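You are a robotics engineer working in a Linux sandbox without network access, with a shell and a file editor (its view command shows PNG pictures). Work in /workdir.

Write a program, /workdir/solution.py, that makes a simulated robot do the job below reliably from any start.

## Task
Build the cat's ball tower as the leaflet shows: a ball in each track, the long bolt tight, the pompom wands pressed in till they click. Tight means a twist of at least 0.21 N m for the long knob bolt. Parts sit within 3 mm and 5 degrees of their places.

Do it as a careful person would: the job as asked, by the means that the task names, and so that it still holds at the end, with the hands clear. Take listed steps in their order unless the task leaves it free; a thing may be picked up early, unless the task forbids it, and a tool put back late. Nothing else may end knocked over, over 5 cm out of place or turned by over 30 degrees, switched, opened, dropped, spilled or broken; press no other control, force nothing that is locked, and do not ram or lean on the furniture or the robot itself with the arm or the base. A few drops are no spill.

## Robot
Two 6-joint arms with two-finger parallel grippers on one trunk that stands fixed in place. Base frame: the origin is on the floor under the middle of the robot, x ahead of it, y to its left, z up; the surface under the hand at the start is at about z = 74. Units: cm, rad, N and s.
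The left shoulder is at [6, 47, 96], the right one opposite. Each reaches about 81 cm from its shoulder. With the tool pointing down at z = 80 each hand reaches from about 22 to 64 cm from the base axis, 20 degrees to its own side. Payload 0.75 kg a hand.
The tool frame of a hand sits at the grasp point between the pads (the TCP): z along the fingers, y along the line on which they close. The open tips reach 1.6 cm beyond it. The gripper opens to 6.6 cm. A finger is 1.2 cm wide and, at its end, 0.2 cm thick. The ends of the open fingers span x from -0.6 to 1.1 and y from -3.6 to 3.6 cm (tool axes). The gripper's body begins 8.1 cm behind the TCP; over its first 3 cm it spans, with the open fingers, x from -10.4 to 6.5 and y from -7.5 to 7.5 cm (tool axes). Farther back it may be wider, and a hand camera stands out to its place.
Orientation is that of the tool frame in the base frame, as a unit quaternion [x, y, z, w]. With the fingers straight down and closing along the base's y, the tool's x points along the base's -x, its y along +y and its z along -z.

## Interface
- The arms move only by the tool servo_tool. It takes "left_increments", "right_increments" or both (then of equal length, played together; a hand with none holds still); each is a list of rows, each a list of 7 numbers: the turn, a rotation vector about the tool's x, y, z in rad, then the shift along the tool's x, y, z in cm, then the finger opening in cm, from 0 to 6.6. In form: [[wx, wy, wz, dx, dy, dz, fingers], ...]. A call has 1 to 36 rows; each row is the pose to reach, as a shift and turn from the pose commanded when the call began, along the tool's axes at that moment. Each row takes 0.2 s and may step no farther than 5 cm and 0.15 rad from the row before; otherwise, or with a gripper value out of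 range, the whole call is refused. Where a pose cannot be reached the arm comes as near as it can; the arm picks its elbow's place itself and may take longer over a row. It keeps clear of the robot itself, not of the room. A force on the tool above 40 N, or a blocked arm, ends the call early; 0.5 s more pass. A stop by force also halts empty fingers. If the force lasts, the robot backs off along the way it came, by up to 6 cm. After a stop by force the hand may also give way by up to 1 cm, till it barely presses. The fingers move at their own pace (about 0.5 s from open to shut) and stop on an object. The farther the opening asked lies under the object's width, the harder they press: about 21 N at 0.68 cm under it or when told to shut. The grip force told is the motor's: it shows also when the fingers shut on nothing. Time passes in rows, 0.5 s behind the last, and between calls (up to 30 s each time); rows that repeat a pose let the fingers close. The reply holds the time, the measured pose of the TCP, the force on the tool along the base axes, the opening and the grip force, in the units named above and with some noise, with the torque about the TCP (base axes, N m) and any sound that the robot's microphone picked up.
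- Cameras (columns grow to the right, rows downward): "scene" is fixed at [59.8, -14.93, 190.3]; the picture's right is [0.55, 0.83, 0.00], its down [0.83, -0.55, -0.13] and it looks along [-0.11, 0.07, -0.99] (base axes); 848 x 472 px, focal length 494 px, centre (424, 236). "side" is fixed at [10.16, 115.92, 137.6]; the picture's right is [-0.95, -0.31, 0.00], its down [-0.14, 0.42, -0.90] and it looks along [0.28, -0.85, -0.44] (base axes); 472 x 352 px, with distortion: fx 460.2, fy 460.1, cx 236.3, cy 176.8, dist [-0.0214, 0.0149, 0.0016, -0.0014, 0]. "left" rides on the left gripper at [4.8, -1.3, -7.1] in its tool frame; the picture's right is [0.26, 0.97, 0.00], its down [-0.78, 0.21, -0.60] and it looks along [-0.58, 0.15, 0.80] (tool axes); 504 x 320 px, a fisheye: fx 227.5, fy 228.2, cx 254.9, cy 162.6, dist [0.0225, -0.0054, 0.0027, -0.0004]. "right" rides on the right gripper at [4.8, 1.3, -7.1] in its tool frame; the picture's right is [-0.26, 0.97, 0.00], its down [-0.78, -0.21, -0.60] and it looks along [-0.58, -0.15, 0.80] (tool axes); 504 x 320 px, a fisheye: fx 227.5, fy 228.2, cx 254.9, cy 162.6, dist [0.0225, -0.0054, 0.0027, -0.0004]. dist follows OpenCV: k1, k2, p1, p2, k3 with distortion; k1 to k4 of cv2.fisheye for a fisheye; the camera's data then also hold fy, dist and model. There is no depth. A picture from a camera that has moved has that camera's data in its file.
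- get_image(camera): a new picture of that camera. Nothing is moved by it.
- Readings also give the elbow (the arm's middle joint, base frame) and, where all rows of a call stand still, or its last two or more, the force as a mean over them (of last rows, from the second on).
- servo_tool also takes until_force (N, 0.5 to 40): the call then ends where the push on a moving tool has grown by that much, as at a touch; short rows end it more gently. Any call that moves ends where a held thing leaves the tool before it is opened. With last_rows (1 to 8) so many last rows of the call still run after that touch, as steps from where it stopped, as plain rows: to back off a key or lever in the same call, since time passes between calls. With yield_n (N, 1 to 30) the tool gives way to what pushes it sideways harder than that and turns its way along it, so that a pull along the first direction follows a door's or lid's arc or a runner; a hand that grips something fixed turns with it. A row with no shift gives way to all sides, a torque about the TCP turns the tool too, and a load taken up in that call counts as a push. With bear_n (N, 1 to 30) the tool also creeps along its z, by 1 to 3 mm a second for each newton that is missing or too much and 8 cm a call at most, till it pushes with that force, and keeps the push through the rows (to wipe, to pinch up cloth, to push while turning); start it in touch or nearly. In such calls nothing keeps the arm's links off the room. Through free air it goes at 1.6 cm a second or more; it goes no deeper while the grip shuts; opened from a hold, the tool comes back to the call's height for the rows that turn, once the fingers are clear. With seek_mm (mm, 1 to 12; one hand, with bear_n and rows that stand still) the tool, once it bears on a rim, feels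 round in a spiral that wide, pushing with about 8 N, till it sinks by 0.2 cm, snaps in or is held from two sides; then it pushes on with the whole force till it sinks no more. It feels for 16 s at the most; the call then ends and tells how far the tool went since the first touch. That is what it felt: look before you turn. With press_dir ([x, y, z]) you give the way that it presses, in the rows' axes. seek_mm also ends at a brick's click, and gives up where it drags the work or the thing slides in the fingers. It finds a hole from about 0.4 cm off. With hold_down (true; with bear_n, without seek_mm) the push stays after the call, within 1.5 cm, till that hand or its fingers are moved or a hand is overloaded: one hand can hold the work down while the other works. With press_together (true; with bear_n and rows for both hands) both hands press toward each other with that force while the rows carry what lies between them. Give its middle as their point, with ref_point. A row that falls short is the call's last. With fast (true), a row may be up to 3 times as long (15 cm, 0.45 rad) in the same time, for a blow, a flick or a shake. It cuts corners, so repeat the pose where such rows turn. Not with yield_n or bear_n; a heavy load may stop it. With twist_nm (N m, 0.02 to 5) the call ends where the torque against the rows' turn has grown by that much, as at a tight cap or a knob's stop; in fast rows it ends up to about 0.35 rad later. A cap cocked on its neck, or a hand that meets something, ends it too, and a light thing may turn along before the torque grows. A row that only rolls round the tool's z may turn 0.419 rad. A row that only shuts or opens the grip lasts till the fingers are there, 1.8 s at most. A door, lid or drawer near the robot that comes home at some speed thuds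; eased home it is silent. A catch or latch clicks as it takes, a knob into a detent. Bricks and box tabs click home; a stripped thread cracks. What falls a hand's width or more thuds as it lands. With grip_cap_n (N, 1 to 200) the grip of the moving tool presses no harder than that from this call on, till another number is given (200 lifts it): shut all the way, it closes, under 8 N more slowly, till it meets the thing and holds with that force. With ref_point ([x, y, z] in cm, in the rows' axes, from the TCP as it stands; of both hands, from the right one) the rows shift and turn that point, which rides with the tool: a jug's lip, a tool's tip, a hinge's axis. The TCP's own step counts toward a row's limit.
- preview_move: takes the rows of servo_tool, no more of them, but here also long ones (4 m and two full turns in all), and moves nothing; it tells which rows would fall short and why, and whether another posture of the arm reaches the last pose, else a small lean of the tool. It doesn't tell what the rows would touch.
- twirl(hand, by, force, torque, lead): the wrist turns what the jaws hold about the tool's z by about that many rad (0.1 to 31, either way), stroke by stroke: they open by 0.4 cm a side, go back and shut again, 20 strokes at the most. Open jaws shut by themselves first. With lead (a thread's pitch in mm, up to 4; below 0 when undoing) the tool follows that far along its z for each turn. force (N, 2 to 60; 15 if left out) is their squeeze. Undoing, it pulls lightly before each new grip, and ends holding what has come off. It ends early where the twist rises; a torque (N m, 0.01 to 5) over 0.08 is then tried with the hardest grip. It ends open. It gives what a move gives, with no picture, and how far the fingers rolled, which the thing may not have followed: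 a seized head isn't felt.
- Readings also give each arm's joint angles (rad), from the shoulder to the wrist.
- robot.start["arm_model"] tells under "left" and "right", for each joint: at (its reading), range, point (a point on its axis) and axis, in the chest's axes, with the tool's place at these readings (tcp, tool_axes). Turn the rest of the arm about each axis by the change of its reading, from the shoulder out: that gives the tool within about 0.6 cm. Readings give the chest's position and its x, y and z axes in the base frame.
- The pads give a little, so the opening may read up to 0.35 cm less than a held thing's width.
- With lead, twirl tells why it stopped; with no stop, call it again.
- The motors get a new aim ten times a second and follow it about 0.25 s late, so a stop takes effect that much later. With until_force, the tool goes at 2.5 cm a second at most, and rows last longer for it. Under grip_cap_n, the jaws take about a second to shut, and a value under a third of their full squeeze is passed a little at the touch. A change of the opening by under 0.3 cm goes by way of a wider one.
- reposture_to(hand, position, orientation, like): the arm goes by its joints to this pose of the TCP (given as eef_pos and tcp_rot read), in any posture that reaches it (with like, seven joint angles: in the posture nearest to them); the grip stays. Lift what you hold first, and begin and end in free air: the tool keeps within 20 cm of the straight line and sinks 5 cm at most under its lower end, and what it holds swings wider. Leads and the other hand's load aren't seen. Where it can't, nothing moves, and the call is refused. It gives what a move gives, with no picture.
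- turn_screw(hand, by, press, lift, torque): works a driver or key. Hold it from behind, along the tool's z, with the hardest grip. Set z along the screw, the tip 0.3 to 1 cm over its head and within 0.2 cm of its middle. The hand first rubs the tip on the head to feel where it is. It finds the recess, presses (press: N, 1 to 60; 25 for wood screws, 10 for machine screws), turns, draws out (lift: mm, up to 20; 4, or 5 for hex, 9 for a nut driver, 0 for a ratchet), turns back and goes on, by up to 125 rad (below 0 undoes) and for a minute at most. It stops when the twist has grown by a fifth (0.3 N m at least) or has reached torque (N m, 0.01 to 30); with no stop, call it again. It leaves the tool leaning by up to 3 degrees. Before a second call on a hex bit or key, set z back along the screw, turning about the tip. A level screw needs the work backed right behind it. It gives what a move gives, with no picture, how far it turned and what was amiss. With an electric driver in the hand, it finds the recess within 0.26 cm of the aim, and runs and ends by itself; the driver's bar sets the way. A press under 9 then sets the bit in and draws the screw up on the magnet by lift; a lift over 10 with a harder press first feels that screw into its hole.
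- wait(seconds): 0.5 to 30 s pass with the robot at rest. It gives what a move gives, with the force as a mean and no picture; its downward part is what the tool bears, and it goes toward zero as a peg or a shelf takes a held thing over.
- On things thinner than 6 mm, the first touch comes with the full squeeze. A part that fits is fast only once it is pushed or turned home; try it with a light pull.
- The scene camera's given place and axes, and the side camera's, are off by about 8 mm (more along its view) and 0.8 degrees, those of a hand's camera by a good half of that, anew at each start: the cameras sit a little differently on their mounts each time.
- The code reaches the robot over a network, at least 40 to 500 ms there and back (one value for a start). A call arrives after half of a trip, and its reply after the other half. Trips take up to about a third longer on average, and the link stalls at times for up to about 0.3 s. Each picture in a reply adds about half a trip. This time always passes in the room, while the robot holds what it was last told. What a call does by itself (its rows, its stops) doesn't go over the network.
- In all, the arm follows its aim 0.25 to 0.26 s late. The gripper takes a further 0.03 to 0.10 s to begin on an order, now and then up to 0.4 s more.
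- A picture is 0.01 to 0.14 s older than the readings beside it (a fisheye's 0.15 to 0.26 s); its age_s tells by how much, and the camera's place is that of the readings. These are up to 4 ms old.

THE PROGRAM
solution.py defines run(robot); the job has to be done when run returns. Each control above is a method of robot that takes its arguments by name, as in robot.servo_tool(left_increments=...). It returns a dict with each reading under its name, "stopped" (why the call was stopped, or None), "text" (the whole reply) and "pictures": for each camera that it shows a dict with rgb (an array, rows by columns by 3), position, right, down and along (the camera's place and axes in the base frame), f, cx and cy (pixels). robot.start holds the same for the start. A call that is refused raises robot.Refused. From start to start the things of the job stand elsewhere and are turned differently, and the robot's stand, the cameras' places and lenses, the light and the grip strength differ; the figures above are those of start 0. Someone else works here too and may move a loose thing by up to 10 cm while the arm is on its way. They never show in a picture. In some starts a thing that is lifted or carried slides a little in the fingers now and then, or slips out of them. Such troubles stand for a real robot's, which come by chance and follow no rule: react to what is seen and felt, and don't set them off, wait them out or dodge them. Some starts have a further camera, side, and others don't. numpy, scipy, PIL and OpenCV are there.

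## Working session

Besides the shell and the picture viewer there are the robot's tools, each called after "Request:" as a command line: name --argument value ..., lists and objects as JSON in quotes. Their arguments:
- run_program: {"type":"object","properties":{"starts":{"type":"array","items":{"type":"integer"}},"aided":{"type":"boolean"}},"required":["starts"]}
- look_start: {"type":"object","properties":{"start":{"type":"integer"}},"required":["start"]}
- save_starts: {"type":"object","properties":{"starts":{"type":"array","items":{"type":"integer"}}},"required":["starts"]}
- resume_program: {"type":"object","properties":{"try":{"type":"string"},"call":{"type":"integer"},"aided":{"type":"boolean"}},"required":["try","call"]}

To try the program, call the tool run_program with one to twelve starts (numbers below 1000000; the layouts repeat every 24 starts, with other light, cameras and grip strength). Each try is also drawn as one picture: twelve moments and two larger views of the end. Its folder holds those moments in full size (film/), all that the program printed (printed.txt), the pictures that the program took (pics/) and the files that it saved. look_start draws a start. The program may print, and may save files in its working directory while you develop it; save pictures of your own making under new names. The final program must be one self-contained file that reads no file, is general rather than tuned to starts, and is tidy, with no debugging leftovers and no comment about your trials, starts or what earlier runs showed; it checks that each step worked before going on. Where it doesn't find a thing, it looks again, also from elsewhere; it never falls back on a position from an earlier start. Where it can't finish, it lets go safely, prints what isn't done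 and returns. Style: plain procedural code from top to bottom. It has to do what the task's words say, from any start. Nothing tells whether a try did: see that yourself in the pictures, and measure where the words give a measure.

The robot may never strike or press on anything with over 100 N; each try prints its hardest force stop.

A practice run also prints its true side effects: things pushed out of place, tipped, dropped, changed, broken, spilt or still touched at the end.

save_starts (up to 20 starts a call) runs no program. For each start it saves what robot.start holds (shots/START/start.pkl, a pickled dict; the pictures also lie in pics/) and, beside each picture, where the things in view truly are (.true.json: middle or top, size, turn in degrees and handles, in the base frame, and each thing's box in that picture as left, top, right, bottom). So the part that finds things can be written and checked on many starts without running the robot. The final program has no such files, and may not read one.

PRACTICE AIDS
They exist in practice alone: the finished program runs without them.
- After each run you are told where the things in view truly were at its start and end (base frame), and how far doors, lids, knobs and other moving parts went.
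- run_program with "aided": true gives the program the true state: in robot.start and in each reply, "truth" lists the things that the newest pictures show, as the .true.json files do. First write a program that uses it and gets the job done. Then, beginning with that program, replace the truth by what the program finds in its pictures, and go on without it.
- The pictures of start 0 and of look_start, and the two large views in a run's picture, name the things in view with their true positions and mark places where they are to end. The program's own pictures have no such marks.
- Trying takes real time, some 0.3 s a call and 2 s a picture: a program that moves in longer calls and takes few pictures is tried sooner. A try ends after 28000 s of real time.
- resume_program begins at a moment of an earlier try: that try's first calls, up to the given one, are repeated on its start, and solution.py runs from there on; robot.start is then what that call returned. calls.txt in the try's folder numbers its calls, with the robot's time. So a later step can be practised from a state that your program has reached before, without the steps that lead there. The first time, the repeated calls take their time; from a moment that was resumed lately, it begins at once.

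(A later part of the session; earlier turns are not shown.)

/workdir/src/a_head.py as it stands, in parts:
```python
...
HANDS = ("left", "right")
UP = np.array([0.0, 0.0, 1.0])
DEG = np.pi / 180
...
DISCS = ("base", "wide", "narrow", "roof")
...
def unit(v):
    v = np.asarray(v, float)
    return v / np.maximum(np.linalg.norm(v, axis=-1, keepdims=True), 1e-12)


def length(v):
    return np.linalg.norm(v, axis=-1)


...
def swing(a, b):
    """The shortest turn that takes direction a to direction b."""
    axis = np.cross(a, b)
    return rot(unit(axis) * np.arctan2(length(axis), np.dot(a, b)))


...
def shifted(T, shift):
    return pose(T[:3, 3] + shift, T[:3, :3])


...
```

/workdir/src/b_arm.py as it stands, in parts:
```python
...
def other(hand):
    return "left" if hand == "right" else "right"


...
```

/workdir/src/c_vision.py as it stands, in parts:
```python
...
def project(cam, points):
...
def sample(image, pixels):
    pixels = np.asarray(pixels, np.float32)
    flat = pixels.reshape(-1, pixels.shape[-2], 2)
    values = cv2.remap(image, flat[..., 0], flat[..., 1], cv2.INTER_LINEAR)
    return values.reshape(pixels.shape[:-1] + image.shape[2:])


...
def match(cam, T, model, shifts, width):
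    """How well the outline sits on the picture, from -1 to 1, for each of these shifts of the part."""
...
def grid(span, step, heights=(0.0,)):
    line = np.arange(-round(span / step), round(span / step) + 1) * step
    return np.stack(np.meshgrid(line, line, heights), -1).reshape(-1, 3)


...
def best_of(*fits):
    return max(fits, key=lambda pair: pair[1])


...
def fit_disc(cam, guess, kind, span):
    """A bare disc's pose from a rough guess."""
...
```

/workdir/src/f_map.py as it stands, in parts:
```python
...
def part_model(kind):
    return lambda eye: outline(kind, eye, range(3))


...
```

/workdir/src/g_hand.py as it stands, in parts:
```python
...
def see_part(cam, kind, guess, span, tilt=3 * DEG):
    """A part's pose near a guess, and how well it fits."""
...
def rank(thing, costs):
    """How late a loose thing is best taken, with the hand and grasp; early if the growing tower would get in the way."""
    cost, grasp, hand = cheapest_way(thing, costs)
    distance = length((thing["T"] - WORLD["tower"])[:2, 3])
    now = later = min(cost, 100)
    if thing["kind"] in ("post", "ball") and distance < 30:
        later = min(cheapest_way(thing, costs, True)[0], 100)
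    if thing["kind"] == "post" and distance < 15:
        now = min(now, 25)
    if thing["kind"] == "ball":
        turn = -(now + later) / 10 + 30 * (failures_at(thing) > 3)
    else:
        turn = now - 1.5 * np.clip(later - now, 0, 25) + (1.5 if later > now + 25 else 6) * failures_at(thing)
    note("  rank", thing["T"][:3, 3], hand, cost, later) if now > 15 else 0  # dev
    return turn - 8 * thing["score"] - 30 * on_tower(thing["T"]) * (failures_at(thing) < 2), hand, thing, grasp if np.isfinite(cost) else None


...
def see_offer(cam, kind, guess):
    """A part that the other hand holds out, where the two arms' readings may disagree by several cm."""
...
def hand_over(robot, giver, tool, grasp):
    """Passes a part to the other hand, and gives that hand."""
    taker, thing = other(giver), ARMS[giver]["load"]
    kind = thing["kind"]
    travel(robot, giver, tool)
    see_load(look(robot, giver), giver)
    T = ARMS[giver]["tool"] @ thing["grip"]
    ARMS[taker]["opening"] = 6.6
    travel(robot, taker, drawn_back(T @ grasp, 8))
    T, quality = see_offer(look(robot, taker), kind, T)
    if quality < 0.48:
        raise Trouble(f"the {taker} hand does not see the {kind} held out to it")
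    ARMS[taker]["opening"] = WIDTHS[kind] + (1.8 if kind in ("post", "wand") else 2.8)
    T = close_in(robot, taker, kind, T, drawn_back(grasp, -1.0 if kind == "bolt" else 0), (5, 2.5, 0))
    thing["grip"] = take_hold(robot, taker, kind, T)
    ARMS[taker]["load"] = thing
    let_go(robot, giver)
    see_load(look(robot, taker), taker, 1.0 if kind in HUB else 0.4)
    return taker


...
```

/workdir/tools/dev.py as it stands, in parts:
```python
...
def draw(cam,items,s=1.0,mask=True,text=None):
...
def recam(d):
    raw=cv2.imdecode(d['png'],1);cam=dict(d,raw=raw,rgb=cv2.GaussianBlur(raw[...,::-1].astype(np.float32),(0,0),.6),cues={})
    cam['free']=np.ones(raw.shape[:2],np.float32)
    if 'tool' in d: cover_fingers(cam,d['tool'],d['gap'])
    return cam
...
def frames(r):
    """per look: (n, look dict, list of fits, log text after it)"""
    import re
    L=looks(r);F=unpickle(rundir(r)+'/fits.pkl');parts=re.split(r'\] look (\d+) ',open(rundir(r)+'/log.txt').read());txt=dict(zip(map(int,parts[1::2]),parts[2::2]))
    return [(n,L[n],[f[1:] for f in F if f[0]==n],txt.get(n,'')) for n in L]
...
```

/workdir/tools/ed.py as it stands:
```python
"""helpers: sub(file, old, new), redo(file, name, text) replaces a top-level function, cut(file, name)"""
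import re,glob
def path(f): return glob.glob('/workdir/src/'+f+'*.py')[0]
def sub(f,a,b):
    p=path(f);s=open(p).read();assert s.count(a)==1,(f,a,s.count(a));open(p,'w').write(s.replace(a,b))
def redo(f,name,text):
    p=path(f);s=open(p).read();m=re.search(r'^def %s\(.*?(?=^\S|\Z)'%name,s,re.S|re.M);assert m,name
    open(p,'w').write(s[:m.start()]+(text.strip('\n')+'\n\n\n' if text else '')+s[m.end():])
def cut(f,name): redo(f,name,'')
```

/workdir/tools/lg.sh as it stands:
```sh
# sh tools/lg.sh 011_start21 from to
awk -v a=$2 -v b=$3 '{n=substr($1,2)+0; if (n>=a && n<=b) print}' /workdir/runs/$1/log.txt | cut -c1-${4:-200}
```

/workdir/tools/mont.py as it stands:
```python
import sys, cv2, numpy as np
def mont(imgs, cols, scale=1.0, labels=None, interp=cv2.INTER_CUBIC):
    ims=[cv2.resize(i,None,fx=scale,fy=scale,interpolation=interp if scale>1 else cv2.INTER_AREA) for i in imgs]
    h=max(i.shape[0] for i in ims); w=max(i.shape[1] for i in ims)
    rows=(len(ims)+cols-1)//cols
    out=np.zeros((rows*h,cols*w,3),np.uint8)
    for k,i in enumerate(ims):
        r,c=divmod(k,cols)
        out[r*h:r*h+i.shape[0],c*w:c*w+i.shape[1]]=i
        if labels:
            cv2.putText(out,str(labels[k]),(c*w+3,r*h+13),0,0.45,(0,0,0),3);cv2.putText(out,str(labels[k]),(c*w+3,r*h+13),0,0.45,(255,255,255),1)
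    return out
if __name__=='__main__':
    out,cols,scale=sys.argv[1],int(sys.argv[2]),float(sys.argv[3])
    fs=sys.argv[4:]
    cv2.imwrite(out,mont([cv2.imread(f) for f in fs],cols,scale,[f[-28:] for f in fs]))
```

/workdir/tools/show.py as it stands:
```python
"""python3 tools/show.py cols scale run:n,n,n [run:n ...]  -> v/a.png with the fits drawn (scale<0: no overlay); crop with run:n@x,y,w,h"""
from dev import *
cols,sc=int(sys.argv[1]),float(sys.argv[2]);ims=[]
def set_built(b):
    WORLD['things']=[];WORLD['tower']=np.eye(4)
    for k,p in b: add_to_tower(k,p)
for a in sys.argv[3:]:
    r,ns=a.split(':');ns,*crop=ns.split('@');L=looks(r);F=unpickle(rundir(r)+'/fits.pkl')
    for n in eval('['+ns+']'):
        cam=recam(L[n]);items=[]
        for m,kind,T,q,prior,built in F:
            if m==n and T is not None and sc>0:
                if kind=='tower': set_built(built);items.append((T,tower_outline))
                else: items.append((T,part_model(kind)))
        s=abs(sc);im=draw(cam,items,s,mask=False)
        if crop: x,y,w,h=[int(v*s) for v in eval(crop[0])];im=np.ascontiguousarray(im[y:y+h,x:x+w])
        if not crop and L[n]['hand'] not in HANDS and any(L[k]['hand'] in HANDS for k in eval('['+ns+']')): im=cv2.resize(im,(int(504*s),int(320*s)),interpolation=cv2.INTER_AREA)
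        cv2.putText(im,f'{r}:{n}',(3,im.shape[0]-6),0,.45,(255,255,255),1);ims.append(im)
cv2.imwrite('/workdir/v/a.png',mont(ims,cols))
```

```bash
cd /workdir && sed -i 's/and distance < 15:/and distance < 17:/' src/g_hand.py; for r in 98 100; do grep -B7 "does not see the post" runs/017_start$r/log.txt | cut -c1-120 | sed -E 's/ +/ /g'; done; A=$(grep -B7 "does not see the post" runs/017_start98/log.txt | grep look | tail -1 | awk '{print $4}'); B=$(grep -B7 "does not see the post" runs/017_start100/log.txt | grep look | tail -1 | awk '{print $4}'); python3 tools/show.py 3 1.0 017_117:153,154,64,65 017_98:$A 017_100:$B; sed -n '/^def cue/,/^def circle/p;/^def match/,/^def grid/p;/^def edge_strength/,/^def best_of/p' src/c_vision.py
```

```text
[384 610s] fit post q 1.05 [34.04 5.7 93.53] axis [0.17 0.86 0.49] [-0.02 -0.01 -0.01 0.17 0.13 -0.3 ]
[384 610s] grip [-0.09 -0.08 1.1 ] [-0.24 -0.01 -0.97]
[386 616s] look 113 right
[386 616s] fit post q 0.26 [27.87 0.02 92.7 ] axis [0.17 0.86 0.48] [-0.05 0.18 0.05 -0.43 0.16 -0.13]
[386 616s] fit post q 0.37 [36.89 3.57 97.04] axis [0.22 0.85 0.48] [-0.03 0.46 0.12 -0.02 1.57 -2.73]
[386 616s] fit post q 0.23 [31.69 4.71 98.26] axis [0.13 0.84 0.53] [-0.15 0.2 0.24 2.73 -1.54 1.75]
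[386 616s] fit post q 0.42 [ 33.86 4.21 102.08] axis [0.21 0.86 0.46] [-0.14 0.15 0.12 -1.53 1.28 -1.7 ]
[386 616s] TROUBLE the right hand does not see the post held out to it 
[432 672s] fit post q 1.07 [35.22 12.55 93.92] axis [0.02 0.86 0.51] [-0. -0.02 -0.02 -0.27 -0.09 0.16]
[432 672s] grip [-0.13 -0.09 1.24] [-0.22 0.01 -0.98]
[434 679s] look 119 right
[434 679s] fit post q 0.46 [ 37.2 14.6 100.19] axis [0.05 0.89 0.45] [ 0.47 -0.34 0.08 -4.09 0.97 -1.54]
[434 679s] fit post q 0.47 [ 36.23 16.76 100.57] axis [0.04 0.87 0.49] [ 0.12 -0.19 0.38 -1.23 0.6 -0.98]
[434 679s] fit post q 0.44 [38.76 11.05 99.83] axis [0.08 0.88 0.48] [ 0.22 -0.17 -0.12 -2.2 1.83 -3. ]
[434 679s] fit post q 0.47 [ 37.8 13.24 100.17] axis [0.07 0.87 0.5 ] [ 0.09 0.16 0.26 -0.9 1.6 -2.68]
[434 679s] TROUBLE the right hand does not see the post held out to it 
def cue(cam, name):
    """A picture that is higher on one kind of surface than beside it, by about 1 or more."""
    if name not in cam["cues"]:
        r, g, b = np.moveaxis(cam["rgb"], -1, 0)
        total = r + g + b + 25
        if name == "teal":
            value = np.clip((g - r) / total, -0.1, 0.2) / 0.12
        elif name == "orange":
            value = np.maximum(1.5 * r - g - 0.5 * b - 1.5 * np.maximum(r + b - 2.5 * g, 0), 0) / total ** 0.5 / 1.6
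        elif name == "yellow":
            value = (2 * g - b - r) / total / 0.1
        elif name == "red":
            value = np.maximum(r - g - 1.5 * np.maximum(g - b, 0), 0) / total / 0.15
        elif name == "pink":
            value = np.minimum(r - g, 1.5 * (b - g) + 0.3 * (r - g)) / total / 0.1
        elif name == "white":
            value = np.minimum(np.minimum(r, g), b) / (total + 40) / 0.07
        elif name == "steel":
            value = (cam["rgb"].min(2) + 10) / (cam["rgb"].max(2) + 30) / 0.2
        elif name == "dark":
            value = -np.log(cam["rgb"].max(2) + 40) / 0.45
        elif name == "bright":
            value = np.log(total) / 0.15
        else:
            value = 0 * total
        cam["cues"][name] = value.astype(np.float32)
    return cam["cues"][name]


# ---------------------------------------------------------------- outlines
# An outline is a list of edges (points, tangents, outward directions, cue, farthest search in cm).

COLOURS = {"base": "teal", "wide": "orange", "narrow": "yellow", "roof": "teal"}


def circle(centre, radius, count, cue_name, reach):
def match(cam, T, model, shifts, width):
    """How well the outline sits on the picture, from -1 to 1, for each of these shifts of the part."""
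    total, seen, count = 0.0, 0.0, 0
    for edge in edges_for(cam, T, model):
        if edge[3] == "any":
            continue
        if len(shifts) > 200:
            edge = only(edge, slice(None, None, 2))
        _, normals, scale = in_picture(cam, T, edge)
        offset = normals * np.clip(scale * min(width, 0.6 * edge[4]), 1.3, 7)[:, None]
        pixels = project(cam, apply(T, edge[0]) + shifts[:, None])
        image = cue(cam, edge[3])
        free = (sample(cam["free"], pixels + offset) > 0.99) & (sample(cam["free"], pixels - offset) > 0.99)
        total = total + (free * np.clip(sample(image, pixels - offset) - sample(image, pixels + offset), -1, 1)).sum(1)
        seen = seen + free.sum(1)
        count += len(normals)
    return total / (seen + 0.1 * count + 1e-9)


def grid(span, step, heights=(0.0,)):
def edge_strength(cam, pixels, normals):
    """How steeply the colour changes along these normals, and how surely, from 0 to 1, an edge runs across them."""
    if "slopes" not in cam["cues"]:
        gamma = cam.get("gamma", 1.0)
        light = 140 / gamma * (cam["rgb"] / 140) ** gamma
        colour = cv2.GaussianBlur(light, (0, 0), 0.6) @ np.float32([[0.33, 1.2, 0.4], [0.33, -1.2, 0.4], [0.33, 0, -0.8]])
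        cam["cues"]["slopes"] = [cv2.Scharr(colour, cv2.CV_32F, *order, scale=1 / 32) for order in ((1, 0), (0, 1))]
    across, down = (sample(image, pixels) for image in cam["cues"]["slopes"])
    x, y = normals[..., :1], normals[..., 1:]
    steep = length(across * x + down * y)
    return steep, np.clip((1.2 * steep - 1.5 * length(down * x - across * y)) / (steep + 1.5), 0, 1)


def agreement(cam, T, model, shifts):
    """Like match, but only for exact hits, and whatever the colours on either side of the edges are."""
    total, seen = 0.0, 10.0
    for edge in edges_for(cam, T, model):
        pixels = project(cam, apply(T, edge[0]) + shifts[:, None])
        steep, straight = edge_strength(cam, pixels, in_picture(cam, T, edge)[1])
        free = sample(cam["free"], pixels) > 0.99
        total, seen = total + (free * straight * steep / (steep + 5)).sum(1), seen + free.sum(1)
    return total / seen


def find_edges(cam, T, model, reach, lenience):
    """For each outline point in view: the point, the pixel where its edge is, the normal and the edge's clearness.

    An edge that runs the right way but lacks the expected colours counts as much as the lenience says.
    """
    found = []
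    steps = np.arange(-reach - 1.5, reach + 1.51, 0.5)
    for edge in edges_for(cam, T, model):
        if edge[3] == "any" and not lenience:
            continue
        pixels, normals, scale = in_picture(cam, T, edge)
        line = pixels[:, None] + normals[:, None] * steps[:, None]
        inner, outer = line - 1.5 * normals[:, None], line + 1.5 * normals[:, None]
        free = (sample(cam["free"], inner) > 0.99) & (sample(cam["free"], outer) > 0.99)
        steep, straight = edge_strength(cam, line, normals[:, None])
        steep = ndimage.gaussian_filter1d(steep, 0.8, axis=1)
        image = cue(cam, edge[3])
        coloured = np.clip((sample(image, inner) - sample(image, outer)) * 2 - 0.3, 0, 1)
        clearness = straight * np.maximum(coloured, lenience) if lenience else coloured
        clearness = clearness * free * (steep == ndimage.maximum_filter1d(steep, 7, axis=1))
        clearness *= np.abs(steps) <= np.clip(scale * edge[4], 1.5, reach)[:, None]
        best = (clearness * (steep + 1) ** 0.2 * (1 - 0.35 * (steps / reach) ** 2))[:, 1:-1].argmax(1) + 1
        rows = np.arange(len(best))
        before, top, after = (steep[rows, best + k] for k in (-1, 0, 1))
        between_steps = np.clip(0.25 * (after - before) / np.maximum(2 * top - before - after, 1e-6), -0.25, 0.25)
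        hit = line[rows, best] + normals * between_steps[:, None]
        expected = np.full(len(rows), 0.5 if edge[3] == "any" else 1.0)
        found.append([part[free[:, len(steps) // 2]] for part in (edge[0], hit, normals, clearness[rows, best], expected)])
    return [np.concatenate(part) for part in zip(*found)]


def fit(cam, T, model, spread, prior=None, reaches=(8, 5, 3, 2), lenience=0.7):
    """Pulls a part's pose onto its edges in a picture. Gives the pose and the share of edges met.

    The spread says how far the pose may stray from the prior: six deviations, or the inverse of their covariance.
    """
    prior = T if prior is None else prior
    stiffness = np.diag(1 / np.asarray(spread, float) ** 2) if np.ndim(spread) == 1 else spread
    for reach in reaches:
        points, hits, normals, clearness, expected = find_edges(cam, T, model, reach, lenience)
        if len(points) < 8:
            return T, 0.0
        for softness in (2.0, 1.3, 1.0, 1.0):
            world = apply(T, points)
            pixels = project(cam, world)
            miss = ((pixels - hits) * normals).sum(1)
            slope = ((project(cam, world + 0.01 * np.eye(3)[:, None]) - pixels) * normals).sum(2).T / 0.01
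            jacobian = np.hstack([slope, np.cross(world - T[:3, 3], slope)])
            weight = clearness / (1 + (miss / ((0.4 + 0.25 * reach) * softness)) ** 2) ** 2 / (0.5 * reach) ** 2
            pull = stiffness @ step_to(prior, T) + jacobian.T @ (weight * miss)
            T = nudged(T, -np.linalg.solve(stiffness + jacobian.T @ (weight[:, None] * jacobian), pull))
    met = np.minimum(clearness * (1 + lenience), 1) * (np.abs(miss) < 1.2)
    return T, float(met.sum() / (expected.sum() + 3))


def best_of(*fits):
```

View /workdir/v/a.png

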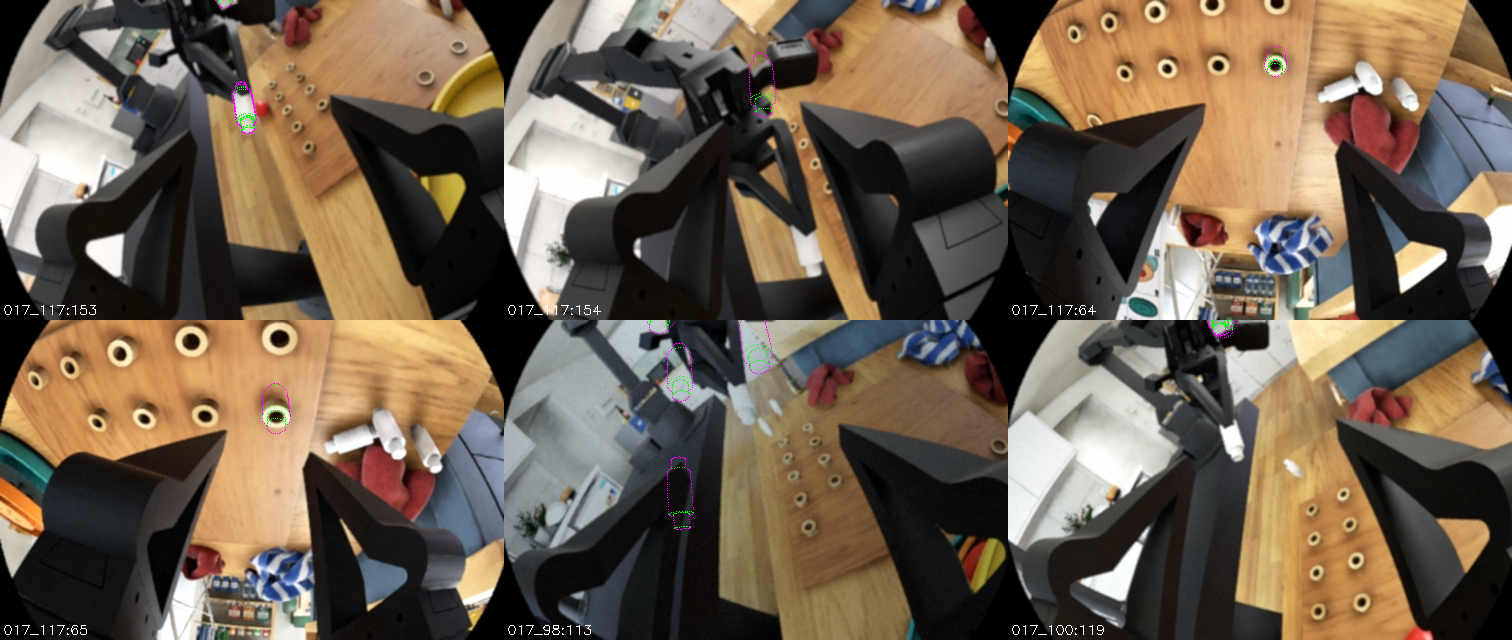

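```bash
cd /workdir && cat > tools/offers.py <<'E'
from dev import *
import re
out=[]
for r in sorted(glob.glob('runs/01[5-9]_*')+glob.glob('runs/02*')):
    Fr=frames(r)
    for i,(n,d,fits,txt) in enumerate(Fr[:-3]):
        if 'meeting' in txt and Fr[i+2][1]['hand'] in HANDS and Fr[i+1][1]['hand']==other(Fr[i+2][1]['hand']) and Fr[i+1][2]:
            kind,guess=Fr[i+1][2][-1][:2]
            nxt=[f for f in Fr[i+3][2] if f[0]==kind]
            truth=nxt[-1][1] if nxt and nxt[-1][2]>0.45 and Fr[i+3][1]['hand']==Fr[i+2][1]['hand'] else None
            out.append((r[5:],n+2,kind,guess,truth,Fr[i+2][1]))
pickle.dump(out,open('v/offers.pkl','wb'))
last=None
for r,n,kind,g,t,d in out:
    if r!=last: print();print(r,end=' ');last=r
    print(kind[:2]+d['hand'][0],'-' if t is None else '%.0f,%.0f,%.0f'%tuple((t-g)[:3,3]),end=' | ')
E
python3 tools/offers.py | sed 's/-0/0/g' | cut -c1-170
```

```text
015_start49 wal -1,0,1 | war 1,0,-1 | wal -1,1,1 | war 1,-1,-1 | wal -1,1,1 | wal 0,0,0 | wal 0,1,1 | wal -1,1,1 | wal -1,1,0 | 
015_start51 wir 0,0,0 | por -1,0,-1 | por -2,0,-2 | por -1,0,-1 | por -2,0,-1 | 
015_start52 wir -1,-1,0 | por -2,0,-2 | por -3,0,-2 | 
015_start53 wir 0,0,0 | por 2,0,1 | 
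015_start56 wir 1,0,0 | por 0,1,-1 | por 1,1,0 | por -1,0,-1 | por 1,1,0 | por -1,1,0 | 
015_start57 pol 1,0,0 | por -3,1,-2 | wir 0,-1,-1 | por -2,0,-2 | por -2,0,-2 | 
015_start60 wir 1,0,0 | por 0,0,0 | por 0,0,0 | 
015_start61 wir 0,-1,0 | por -2,2,-1 | por -1,0,-1 | por 0,1,-1 | 
015_start64 wir 0,1,1 | por 0,1,1 | bar 0,1,1 | por 1,1,1 | por 1,1,1 | 
015_start66 wir 1,1,0 | por 1,0,0 | por 0,0,0 | 
015_start69 por -2,0,-1 | wir -1,-2,0 | por -3,0,-1 | por -2,0,-2 | por -3,0,-2 | por -1,0,-1 | por -2,-1,-1 | 
015_start70 wir -1,-1,0 | por -1,0,-1 | por -1,0,-1 | por -1,0,0 | 
016_start74 wir 0,0,0 | 
016_start78 wir 1,0,0 | pol -1,0,0 | por 1,0,0 | por 1,0,0 | por 0,0,0 | por 1,0,0 | por 1,0,0 | 
016_start79 wal 1,0,2 | war 0,0,0 | 
016_start82 wir 0,0,0 | por -2,1,0 | por -2,0,0 | por -1,0,0 | 
016_start83 wir -1,-1,1 | por 5,-2,1 | por 4,-2,1 | por 4,-2,0 | por 1,-1,3 | 
016_start86 wir 0,-1,0 | por -1,0,0 | por -3,-1,0 | 
016_start87 wir 0,2,0 | por 2,1,0 | por 1,1,0 | por 2,2,0 | 
016_start89 wir 0,1,0 | por 2,1,1 | por 2,1,1 | por 2,0,1 | por 2,1,1 | 
016_start92 por -1,0,0 | por -1,0,0 | wal 1,0,0 | 
016_start95 wir 0,1,0 | por 0,1,1 | por 0,0,0 | por 0,0,1 | por 0,0,-1 | 
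017_start100 wir -1,0,-1 | por - | por -4,1,-2 | por -3,0,-2 | 
017_start105 wir -1,-1,-1 | por -2,1,-1 | por -2,0,-2 | 
017_start108 wir 0,0,0 | por 0,0,0 | por 0,0,0 | por 0,0,0 | 
017_start109 wir 0,-1,0 | por -2,1,-1 | por -2,1,-1 | por -2,1,-1 | por -1,0,-1 | 
017_start110 wir 0,-1,0 | por -2,-1,0 | por -1,-1,0 | por -3,-1,0 | 
017_start111 wir 0,2,0 | por 2,2,0 | por 2,2,0 | por 2,1,0 | 
017_start112 wir 0,1,0 | 
017_start117 por -3,0,-2 | wir -2,-1,1 | por -3,-1,-1 | por -3,0,-1 | por -3,0,-1 | por -2,-1,-1 | por - | por -3,0,-1 | por -3,0,-1 | 
017_start118 wir -1,-1,-1 | por 0,0,0 | por -1,0,-1 | 
017_start98 wir 1,0,0 | por 1,1,0 | por - | por 0,1,-1 | por 0,0,-1 | por 0,1,0 | 
017_start99 wir 0,0,0 | por -1,-1,-1 | por -1,0,-1 | por -2,0,-1 | por -2,0,-1 | 
```

```bash
cd /workdir && python3 - <<'E'
import sys;sys.path.insert(0,'tools')
from ed import *
redo('g','see_offer','''def see_offer(cam, kind, guess):
    """A part that the other hand holds out, where the two arms' readings may disagree by several cm."""
    if kind in DISCS:
        return best_of(fit_disc(cam, guess, kind, 4), see_part(cam, kind, guess, 2.4, 5 * DEG))
    shifts = grid(6.6, 0.3, np.linspace(-4, 4, 5)) @ swing(UP, unit((guess - cam["T"])[:3, 3])).T
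    inner = ndimage.minimum_filter(cam["free"], 31, mode="constant")
    shifts = shifts[(length(shifts) < 7) & (sample(inner, project(cam, guess[:3, 3] + shifts)) > 0.5)]
    scores, found = match(cam, guess, part_model(kind), shifts, 0.3) - 0.03 * length(shifts), [see_part(cam, kind, guess, 1.2)]
    for _ in range(3):
        shift = shifts[scores.argmax()]
        scores[length(shifts - shift) < 1.4] = -1
        found.append(see_part(cam, kind, shifted(guess, shift), 0.8, 6 * DEG))
    return max(found, key=lambda each: each[1] - 0.03 * length((each[0] - guess)[:3, 3]))
''')
E
cat > tools/t.py <<'E'
from dev import *
O=pickle.load(open('v/offers.pkl','rb'));ims=[];E=[];Q=[]
for r,n,kind,g,t,d in O:
    if kind in DISCS: continue
    cam=recam(d);T,q=see_offer(cam,kind,g)
    e=9 if t is None else length((T-t)[:3,3]);E.append(e);Q.append(q)
    if e>1.3 or q<.52:
        print(r,n,kind,'q %.2f e %.1f'%(q,e),(T-g)[:3,3])
        ims.append(draw(cam,[(T,part_model(kind))],1.3,False,r+':%d'%n)[:260,170:500])
print(len(E),np.percentile(E,[50,90]),np.percentile(Q,[2,10,50]))
ims+=[ims[0]*0]*(-len(ims)%5)
cv2.imwrite('v/a.png',np.vstack([np.hstack(ims[i:i+5]) for i in range(0,len(ims),5)]))
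E
time python3 tools/t.py; sed -n 42,47p src/c_vision.py
```

```text
017_start100 119 post q 0.68 e 9.0 [-4.33  0.32 -2.  ]
017_start117 153 post q 0.66 e 9.0 [-2.36 -0.71 -0.91]
017_start98 113 post q 0.50 e 9.0 [-0.58  0.63  0.11]
113 [0.27 0.53] [0.56 0.63 0.7 ]
def sample(image, pixels):
    pixels = np.asarray(pixels, np.float32)
    flat = pixels.reshape(-1, pixels.shape[-2], 2)
    values = cv2.remap(image, flat[..., 0], flat[..., 1], cv2.INTER_LINEAR)
    return values.reshape(pixels.shape[:-1] + image.shape[2:])

real	0m36.583s
user	0m35.417s
sys	0m2.065s
```

View /workdir/v/a.png

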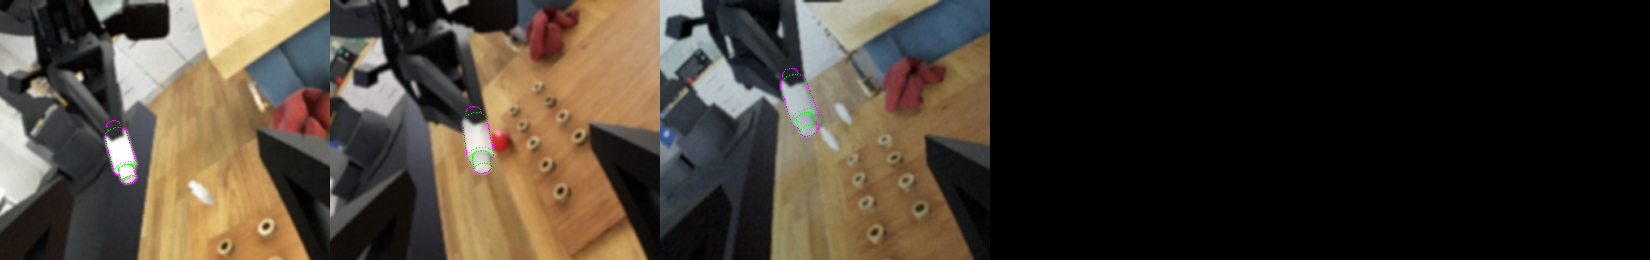

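```bash
cd /workdir && sed -i 's/if quality < 0.48:/if quality < 0.45:/' src/g_hand.py; sed -n '/STATE 15/,/placing/p' runs/017_start110/log.txt | grep -vE "survey|fit tower|trim" | sed -E 's/ +/ /g; s/axis.*//' | cut -c1-120 | awk '/touch/{l=$0;next} {if(l)print l; l=""; print}' | uniq | head -60; echo; grep -B16 "wand does not go into" runs/017_start97/log.txt | sed -E 's/ +/ /g' | cut -c1-170
```

```text
[563 1112s] STATE 15
[566 1124s] look 166 scene
[566 1124s] pick bolt right [ 65.34 -23.52 75.93] 11.67 lean 90.0 z -10.0 lying
[568 1131s] look 167 right
[568 1131s] fit bolt q 1.04 [ 65.69 -25.69 75.53] 
[570 1134s] look 168 right
[570 1134s] fit bolt q 1.09 [ 65.55 -25.75 75.44] 
[572 1137s] look 169 right
[572 1137s] fit bolt q 1.06 [ 65.55 -25.75 75.43] 
[577 1144s] touch 1.8 [-0.43 -0.11 -1.26] [-16.4 -3.4 12.1]
[580 1149s] gap bolt 0.0
[581 1152s] TROUBLE the fingers missed the bolt 
[585 1161s] look 170 scene
[585 1161s] pick bolt right [ 67.5 -23.53 75.83] 12.83 lean 105.0 z -10.0 lying
[587 1168s] look 171 right
[587 1168s] fit bolt q 1.14 [ 67.57 -23.34 75.43] 
[589 1172s] look 172 right
[589 1172s] fit bolt q 1.11 [ 67.45 -23.29 75.45] 
[591 1174s] look 173 right
[591 1174s] fit bolt q 1.06 [ 67.37 -23.18 75.4 ] 
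[597 1183s] touch 1.5 [-0.5 0.11 -1.33] [-5.7 -2.9 12.4]
[600 1188s] gap bolt 0.0
[601 1189s] TROUBLE the fingers missed the bolt 
[605 1199s] look 174 scene
[605 1199s] pick bolt right [ 67.53 -23.54 75.79] 20.8 lean 105.0 z -8.0 lying
[607 1206s] look 175 right
[607 1206s] fit bolt q 1.1 [ 67.73 -23.3 75.47] 
[609 1210s] look 176 right
[609 1210s] fit bolt q 1.01 [ 67.61 -23.16 75.4 ] 
[611 1212s] look 177 right
[611 1212s] fit bolt q 0.95 [ 67.54 -23.2 75.46] 
[620 1225s] touch 2.4 [-0.55 0.07 -1.16] [-16. -3.9 11.6]
[623 1230s] gap bolt 0.46
[625 1232s] look 178 right
[625 1232s] set down bolt -45.64
[630 1258s] TROUBLE the bolt does not come to sit well in a hand 
[633 1266s] look 179 scene
[633 1266s] pick bolt right [ 59.33 -53.55 75.92] 4.85 lean 58.0 z -14.3 lying
[635 1274s] look 180 right
[635 1274s] fit bolt q 1.12 [ 59.51 -53.67 76.28] 
[637 1278s] look 181 right
[637 1278s] fit bolt q 1.12 [ 59.44 -53.59 76.51] 
[639 1280s] look 182 right
[639 1280s] fit bolt q 1.09 [ 59.53 -53.53 76.5 ] 
[644 1288s] touch 1.8 [-0.26 0.19 -0.64] [-10.3 -2.1 11.7]
[647 1293s] gap bolt 0.46
[648 1295s] !! servo_tool {'stopped': 'stopped in row 7 (right hand): the held thing left the tool; the commanded pose i
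[648 1295s] TROUBLE a part slipped out of the fingers 
[651 1303s] look 183 scene
[651 1303s] pick bolt right [ 59.32 -53.2 75.94] 12.62 lean 58.0 z -14.3 lying
[653 1312s] look 184 right
[653 1312s] fit bolt q 1.13 [ 59.32 -53.12 76.47] 
[656 1317s] look 185 right
[656 1317s] fit bolt q 1.1 [ 59.35 -53.15 76.54] 
[658 1320s] look 186 right
[658 1320s] fit bolt q 1.07 [ 59.39 -53.22 76.54] 
[667 1332s] touch 1.8 [-0.25 0.29 -0.53] [-14.9 -1.4 11.2]
[670 1336s] gap bolt 0.46
[672 1339s] look 187 right
[672 1339s] placing 2.55

[1026 1724s] tilt right [ 0.46 -3.33 -0.05]
[1026 1724s] part wand foot [-5.07 -0.03 15.64] axis [-0.2 -0.15] yaw 0.1 F [-0.1 0.7 4. ]
[1039 1738s] lower 1.4/8.9 1.6/5.1 0.4/5.6 0.8/5.6 1.1/4.4 1.0/4.3 1.0/4.1 1.0/4.0 0.8/3.9 0.6/3.9 0.3/4.0 0.3/4.0 0.4/4.0 0.3/4.1
[1040 1738s] look 240 right
[1040 1738s] fit wand q 0.82 [47.72 -1.92 93.73] axis [0.01 0.01 1. ] [ 0.02 0.02 -0. 0.16 0.33 -0. ]
[1040 1738s] grip [ 0.04 -0.1 0.44] [-0.5 -0.01 -0.87]
[1040 1738s] fit tower q 0.92 [52.81 -2.05 76.55] axis [-0. 0. 1.] [ 0.06 0.01 0.03 -0.01 -0.17 0.53]
[1040 1738s] tilt right [ 0.47 -3.15 -0.06]
[1040 1738s] part wand foot [-5.06 -0.12 15.14] axis [0.57 0.67] yaw -0.61 F [-6.5 -6.5 2.3]
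[1040 1738s] error [ 0.05 0.05 -0. ]
[1042 1741s] look 241 right
[1042 1741s] fit wand q 0.85 [47.84 -2.2 95.33] axis [0.02 0.01 1. ] [-0.01 -0.01 0.01 0.19 0.41 -0.01]
[1042 1741s] grip [ 0.04 -0.11 0.43] [-0.5 -0.01 -0.87]
[1042 1741s] fit tower q 0.94 [52.76 -2.05 76.47] axis [-0. -0. 1.] [ 0.01 -0. -0.07 0.06 -0.12 0.13]
[1042 1741s] tilt right [ 0.41 -3.03 -0.05]
[1042 1741s] part wand foot [-4.92 -0.36 16.82] axis [1.19 0.83] yaw -1.07 F [-1.3 -1.7 -6.5]
[1042 1741s] TROUBLE the wand does not go into its place 
```

```bash
cd /workdir && python3 tools/show.py 3 1.0 017_110:167,169,173,177 017_97:240,241; grep touch runs/017_start110/log.txt | head -20 | cut -c1-80 | sed -E 's/ +/ /g';  sed -n '/^def touch_down/,/^def fingers/p' src/b_arm.py; sed -n '/^def lower/,/^def fit_ball/p' src/h_fit.py; sh tools/lg.sh 017_start97 965 1027 150 | grep -E "lower|error|part wand|threaded|STATE"
```

```text
[573 1139s] touch 0.6 [-0.01 0.01 -0.17] [-14.6 -3.7 4.6]
[574 1140s] touch 0.9 [-0.09 -0.03 -0.43] [-14.1 -3.5 5.6]
[575 1142s] touch 1.2 [-0.18 -0.06 -0.73] [-14.9 -2.9 8.9]
[576 1143s] touch 1.5 [-0.34 -0.11 -1. ] [-17.7 -4.7 9.9]
[577 1144s] touch 1.8 [-0.43 -0.11 -1.26] [-16.4 -3.4 12.1]
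[594 1179s] touch 0.6 [-0.29 -0. -0.53] [-18.3 -3.6 7.8]
[595 1180s] touch 0.9 [-0.27 0.05 -0.79] [ 2.9 -1.6 10.8]
[596 1182s] touch 1.2 [-0.57 0.02 -1.07] [-17.7 -3.2 10.9]
[597 1183s] touch 1.5 [-0.5 0.11 -1.33] [-5.7 -2.9 12.4]
[614 1217s] touch 0.6 [-0.04 0.12 -0.23] [-14.4 -2.8 4.9]
[615 1218s] touch 0.9 [-0.21 0.04 -0.27] [-13.4 -4.1 5.4]
[616 1220s] touch 1.2 [-0.28 0.06 -0.35] [-13.8 -3. 6.1]
[617 1221s] touch 1.5 [-0.35 0.08 -0.5 ] [-15.5 -3.8 6.7]
[618 1222s] touch 1.8 [-0.37 0.11 -0.68] [-16.1 -3.6 7.4]
[619 1224s] touch 2.1 [-0.46 0.06 -0.9 ] [-13.7 -2.2 6.3]
[620 1225s] touch 2.4 [-0.55 0.07 -1.16] [-16. -3.9 11.6]
[640 1282s] touch 0.6 [-0.02 -0.02 -0.02] [-0.4 -0.2 2.9]
[641 1284s] touch 0.9 [0.11 0.02 0.13] [-5.7 -0.8 3.6]
[642 1285s] touch 1.2 [ 0.01 0.14 -0.16] [ 9.2 -2.8 -1. ]
[643 1286s] touch 1.5 [-0.23 0.05 -0.39] [ 4.2 -2.8 8.5]
def touch_down(robot, hand, way):
    """Goes on along the fingers, this far at most, until they rest on the table."""
    arm, start = ARMS[hand], ARMS[hand]["tool"]
    for depth in np.arange(0.6, way, 0.3):
        goal = stretched(hand, drawn_back(start, -depth), 15 * DEG)
        if joints(hand, goal)[1] > HIGHEST[1]:
            break
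        follow(robot, hand, [np.clip(joints(hand, goal), LOWEST, HIGHEST)], free=False)
        note("touch", depth, miss_at(hand, goal, PINCH)[:3], arm["force"])  # dev
        if arm["force"][2] > 11 and miss_at(hand, goal, PINCH)[2] < -0.3:
            return relax(robot, hand)


def fingers(robot, hand, opening, **options):
def lower(robot, hand, X, stride=0.12):
    """Inches the part down to this pose, slowly while it is off its line, and no more than a light push where it is stopped."""
    tool, foot = tool_for(hand, X), foot_of(hand)
    way, trace = 0.5 - miss_at(hand, tool, foot)[2], []
    for _ in range(22):
        miss = miss_at(hand, tool, foot)
        trace.append("%.1f/%.1f" % (10 * length(miss[:2]), -10 * miss[2]))  # dev
        if miss[2] > -0.04 or way < 0 or resting(hand):
            break
        miss[2] = -stride * np.clip(2 - length(miss[:2]) / (0.8 * stride), 0.2, 1)
        way += miss[2]
        inch(robot, hand, miss, foot)
    note("lower", *trace)  # dev


def bear_down(robot, hand, way, force):
    """Goes straight down by the way that is left, and pushes there with this force."""
    tool = ARMS[hand]["tool"]
    path = joints(hand, np.array([raised(tool, -max(way, 0) * share) for share in (0.35, 0.7, 1, 1, 1)]))
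    return follow(robot, hand, path, -force * np.linspace(0.2, 1, 5)[:, None] * UP, free=False, until_force=40)


def thread_pins(robot, hand, goal, measure):
    """Lowers a part from just above its place until pins and holes have met."""
    def offset():
        return miss_at(hand, tool_for(hand, shifted(goal, error)), foot_of(hand))

    arm, kind, error = ARMS[hand], ARMS[hand]["load"]["kind"], np.zeros(3)
    for attempt in range(8):
        for again in range(3):
            if again or attempt:
                glide(robot, hand, tool_for(hand, shifted(goal, (PIN + 1.8) * UP + error)), 1.5)
            steer(robot, hand, shifted(goal, (PIN + 0.55) * UP + error), 0.3)
            measure(robot, hand)
            shoulder_sinking = arm["play"][1] > 0
            if length(offset() * [1, 1, 0, 12, 12, 6]) < 0.55 and shoulder_sinking:
                break
        aside = error + level(attempt * 2.4) * 0.2 * (attempt > 1)
        lower(robot, hand, shifted(goal, aside + (PIN - 0.5) * UP))
        if kind == "wand" and clicked():
            return
        measure(robot, hand)
        over = height_over(hand, goal) - PIN
        upright = part_now(hand)[2, 2] > np.cos((5 if kind in DISCS else 14) * DEG)
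        if over < -0.22 and length(offset()[:2]) < 0.8 and upright:
            note("threaded", kind, attempt)  # dev
            return
        # The part stands on top of its place, so what it seems to be off in height is an error along the line of sight.
        seer = arm if measure is sight else ARMS[other(hand)]
        way = apply(goal, SHAPES[kind][0][1] * UP) - (inverse(seer["tower"]) @ seer["tool"] @ seer["mount"])[:3, 3]
        over -= 2 * length(part_now(hand)[:2, 2]) * (kind in DISCS)
        error = 0.75 * np.clip(over * way / min(way[2], -2), -0.5, 0.5) * [1, 1, 0]
        note("  error", error)  # dev
        glide(robot, hand, raised(arm["tool"], 1.8), 1.0)
        measure(robot, hand)
    raise Trouble(f"the {kind} does not go into its place")


def fit_post(robot, kind, place):
    hand, goal = fetch(robot, kind, place)
    hover(robot, hand, goal, 5.5)
    sight(robot, hand)
    thread_pins(robot, hand, goal, sight)
    bear_down(robot, hand, height_over(hand, goal), 6)
    relax(robot, hand)
    let_go(robot, hand)
    return seated(hand, look(robot, hand), kind, goal)


def fit_wand(robot, kind, place):
    """Sets a wand into its hole and presses it in till it clicks."""
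    hand, goal = fetch(robot, kind, place)
    hover(robot, hand, goal, 5.5)
    sight(robot, hand)
    thread_pins(robot, hand, goal, sight)
    for force in (4, 8, 12, 16):
        if not clicked():
            bear_down(robot, hand, height_over(hand, goal), force)
            note_part(hand, "pushed")  # dev
    relax(robot, hand, 0.3)
    if not clicked():
        raise Trouble("the wand does not click in")
    let_go(robot, hand)
    return clicked()


def fit_ball(robot, kind, place):
[966 1656s]    part wand foot [-5.03 -0.01 15.78] axis [-0.32 -0.45] yaw -0.35 F [3.2 3.  5.3]
[981 1672s] lower 1.6/10.3 1.4/6.3 0.8/5.4 1.9/6.2 0.9/4.2 0.6/4.3 0.5/4.3 0.7/4.0 0.6/4.3 0.6/4.3 0.5/4.4 0.3/4.6 0.4/4.5 0.4/4.3 0.6/4.0 1.2/3.6
[982 1672s]    part wand foot [-5.06  0.   15.08] axis [ 0.64 -0.67] yaw 0.58 F [3.3 2.1 7.9]
[982 1672s]   error [ 0.08  0.08 -0.  ]
[984 1675s]    part wand foot [-5.23  0.05 16.93] axis [1.15 0.03] yaw 0.32 F [-1.6 -3.2 -7.1]
[987 1679s]    part wand foot [-4.86  0.22 15.84] axis [-0.35 -0.24] yaw 0.37 F [3.2 2.2 5.2]
[995 1688s] lower 2.7/10.9 0.9/6.9 1.1/5.0 0.4/5.4 0.4/4.5 0.5/4.4 0.9/4.2 1.4/3.3 2.1/-0.4
[996 1688s]    part wand foot [-4.57  0.35 14.61] axis [-12.9  -11.78] yaw 0.29 F [-6.2 -4.7 -0.9]
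[996 1688s]   error [ 0.38  0.35 -0.  ]
[998 1691s]    part wand foot [-4.87 -0.08 16.22] axis [-2.18 -1.03] yaw -0.96 F [-0.3  0.3 -6.6]
[1001 1696s]    part wand foot [-4.48  0.25 15.89] axis [2.66 2.72] yaw -0.08 F [3.1 3.5 4.5]
[1004 1700s]    part wand foot [-4.59  0.38 15.98] axis [ 0.11 -0.46] yaw -0.08 F [2.  2.9 4.4]
[1020 1717s] lower 1.8/12.3 0.9/9.9 0.9/7.9 0.4/7.4 0.5/5.8 0.6/5.3 0.7/5.0 0.8/5.0 0.4/5.0 0.3/5.0 0.3/5.0 0.4/4.9 0.7/4.9 0.6/5.0 0.6/4.9 0.3/5.0 0.
[1021 1717s]    part wand foot [-4.71  0.57 15.23] axis [ 0.25 -1.02] yaw 0.17 F [ 1.7  1.8 12. ]
[1021 1717s]   error [ 0.01  0.01 -0.  ]
[1023 1720s]    part wand foot [-4.91  0.45 17.01] axis [ 0.89 -0.67] yaw 0.28 F [-0.3 -1.  -7.1]
[1026 1724s]    part wand foot [-5.07 -0.03 15.64] axis [-0.2  -0.15] yaw 0.1 F [-0.1  0.7  4. ]
```

View /workdir/v/a.png

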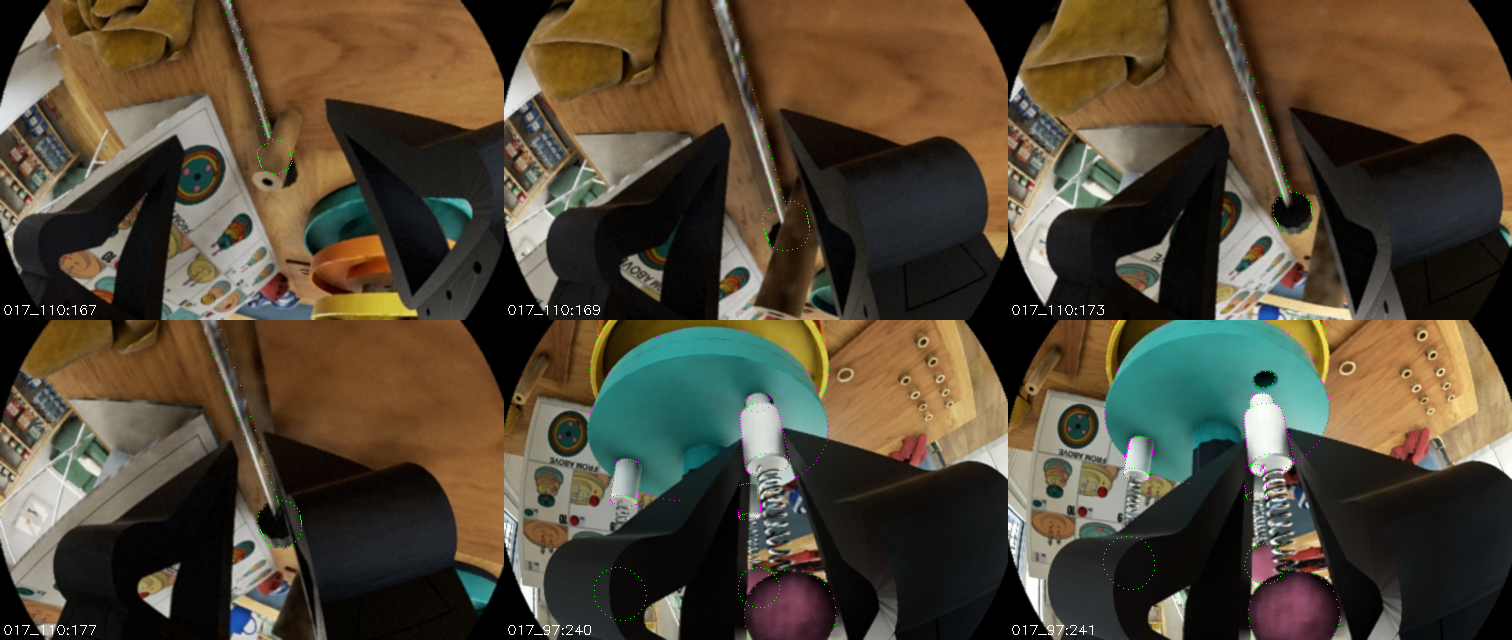

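```bash
cd /workdir && python3 tools/show.py 3 4.5 017_97:239,240,241@200,40,120,130; grep -c "  error" runs/01[67]*/log.txt | sed 's/runs.//; s/.log.txt//' | tr '\n' ' '; sh tools/lg.sh 017_start97 1042 1100 150 | grep -E "lower|error|part wand|threaded|STATE|grip"; sed -n '/^def sight/,/^def viewpoints/p' src/h_fit.py
```

```text
016_start72:0 016_start74:7 016_start78:8 016_start79:10 016_start82:0 016_start83:0 016_start86:6 016_start87:11 016_start89:2 016_start91:2 016_start92:5 016_start95:0 017_start100:0 017_start105:0 017_start108:7 017_start109:0 017_start110:0 017_start111:0 017_start112:1 017_start117:1 017_start118:8 017_start97:11 017_start98:0 017_start99:0 [1042 1741s]   grip [ 0.04 -0.11  0.43] [-0.5  -0.01 -0.87]
[1042 1741s]    part wand foot [-4.92 -0.36 16.82] axis [1.19 0.83] yaw -1.07 F [-1.3 -1.7 -6.5]
[1048 1753s]   grip [ 0.04 -0.11  0.43] [-0.5  -0.   -0.86]
[1048 1753s]    part wand foot [-5.08 -0.82 20.32] axis [-0.05  0.13] yaw 1.94 F [-11.3 -12.5  -4.1]
[1050 1756s]   grip [ 0.04 -0.1   0.44] [-0.5  -0.01 -0.87]
[1050 1756s]    part wand foot [-4.84  0.01 16.06] axis [-0.06 -0.33] yaw 0.59 F [2.3 2.4 3.7]
[1064 1771s] lower 1.6/13.1 1.1/9.8 0.8/8.0 1.6/8.2 0.7/7.1 0.8/7.1 0.4/6.9 0.4/6.6 0.4/6.4 1.3/4.2 0.3/3.8 0.5/3.0 0.3/1.8 0.9/0.6 0.2/-0.9
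[1065 1771s]   grip [ 0.16 -0.44  0.41] [-0.18  0.   -0.98]
[1065 1771s]    part wand foot [-4.68  0.39 14.63] axis [-12.18 -13.45] yaw 1.26 F [3.  4.4 4.9]
[1065 1771s]   error [ 0.38  0.35 -0.  ]
[1067 1774s]   grip [ 0.05 -0.12  0.42] [-0.5  -0.01 -0.87]
[1067 1774s]    part wand foot [-5.07 -0.03 16.51] axis [0.62 0.77] yaw -0.02 F [-0.2 -1.4 -6.8]
[1071 1779s]   grip [ 0.05 -0.12  0.42] [-0.5  -0.01 -0.87]
[1071 1779s]    part wand foot [-4.62  0.31 15.8 ] axis [-0.   -0.01] yaw -0.36 F [13.5 13.7  1.9]
[1074 1784s]   grip [ 0.05 -0.13  0.42] [-0.49 -0.01 -0.87]
[1074 1784s]    part wand foot [-4.63  0.44 15.7 ] axis [-0.03 -0.45] yaw 0.32 F [1.5 3.9 3.9]
[1089 1799s] lower 0.8/9.5 0.7/7.8 0.7/5.4 0.7/5.4 0.5/5.4 0.4/5.3 1.0/5.1 1.5/5.1 1.6/5.0 1.5/5.1 1.3/5.1 0.4/5.1 0.4/5.2 0.5/5.2 0.4/5.1 0.4/5.1
[1090 1799s]   grip [ 0.05 -0.13  0.42] [-0.49 -0.01 -0.87]
[1090 1799s]    part wand foot [-4.67  0.31 15.24] axis [ 0.73 -0.29] yaw 0.39 F [-0.3 -1.4  9.2]
[1090 1799s]   error [ 0.01  0.01 -0.  ]
[1092 1802s]   grip [ 0.05 -0.12  0.41] [-0.49 -0.01 -0.87]
[1092 1802s]    part wand foot [-4.7   0.31 17.02] axis [ 1.12 -0.07] yaw -0.06 F [ 2.1  0.8 -5.3]
[1095 1806s]   grip [ 0.05 -0.13  0.42] [-0.49 -0.01 -0.87]
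[1095 1806s]    part wand foot [-5.04  0.02 15.98] axis [-0.23 -0.07] yaw 0.16 F [14.2 15.2  1.7]
[1098 1810s]   grip [ 0.05 -0.12  0.43] [-0.49 -0.01 -0.87]
[1098 1810s]    part wand foot [-4.85  0.14 15.6 ] axis [0.25 0.01] yaw -0.4 F [2.9 2.  5. ]
def sight(robot, hand):
    """Measures with a hand's own camera where its part is."""
    arm, load = ARMS[hand], ARMS[hand]["load"]
    cam, inward = look(robot, hand), inverse(arm["tower"])
    if not out_of_sight(apply(inward @ arm["tool"], foot_of(hand)) + 0.5 * UP, apply(inward, [cam["T"][:3, 3]]))[0]:
        see_load(cam, hand)
    see_tower(hand, cam, [(load["kind"], arm["tool"] @ load["grip"], 2)])
    note_part(hand)  # dev


def viewpoints(hand, marks, busy):
```

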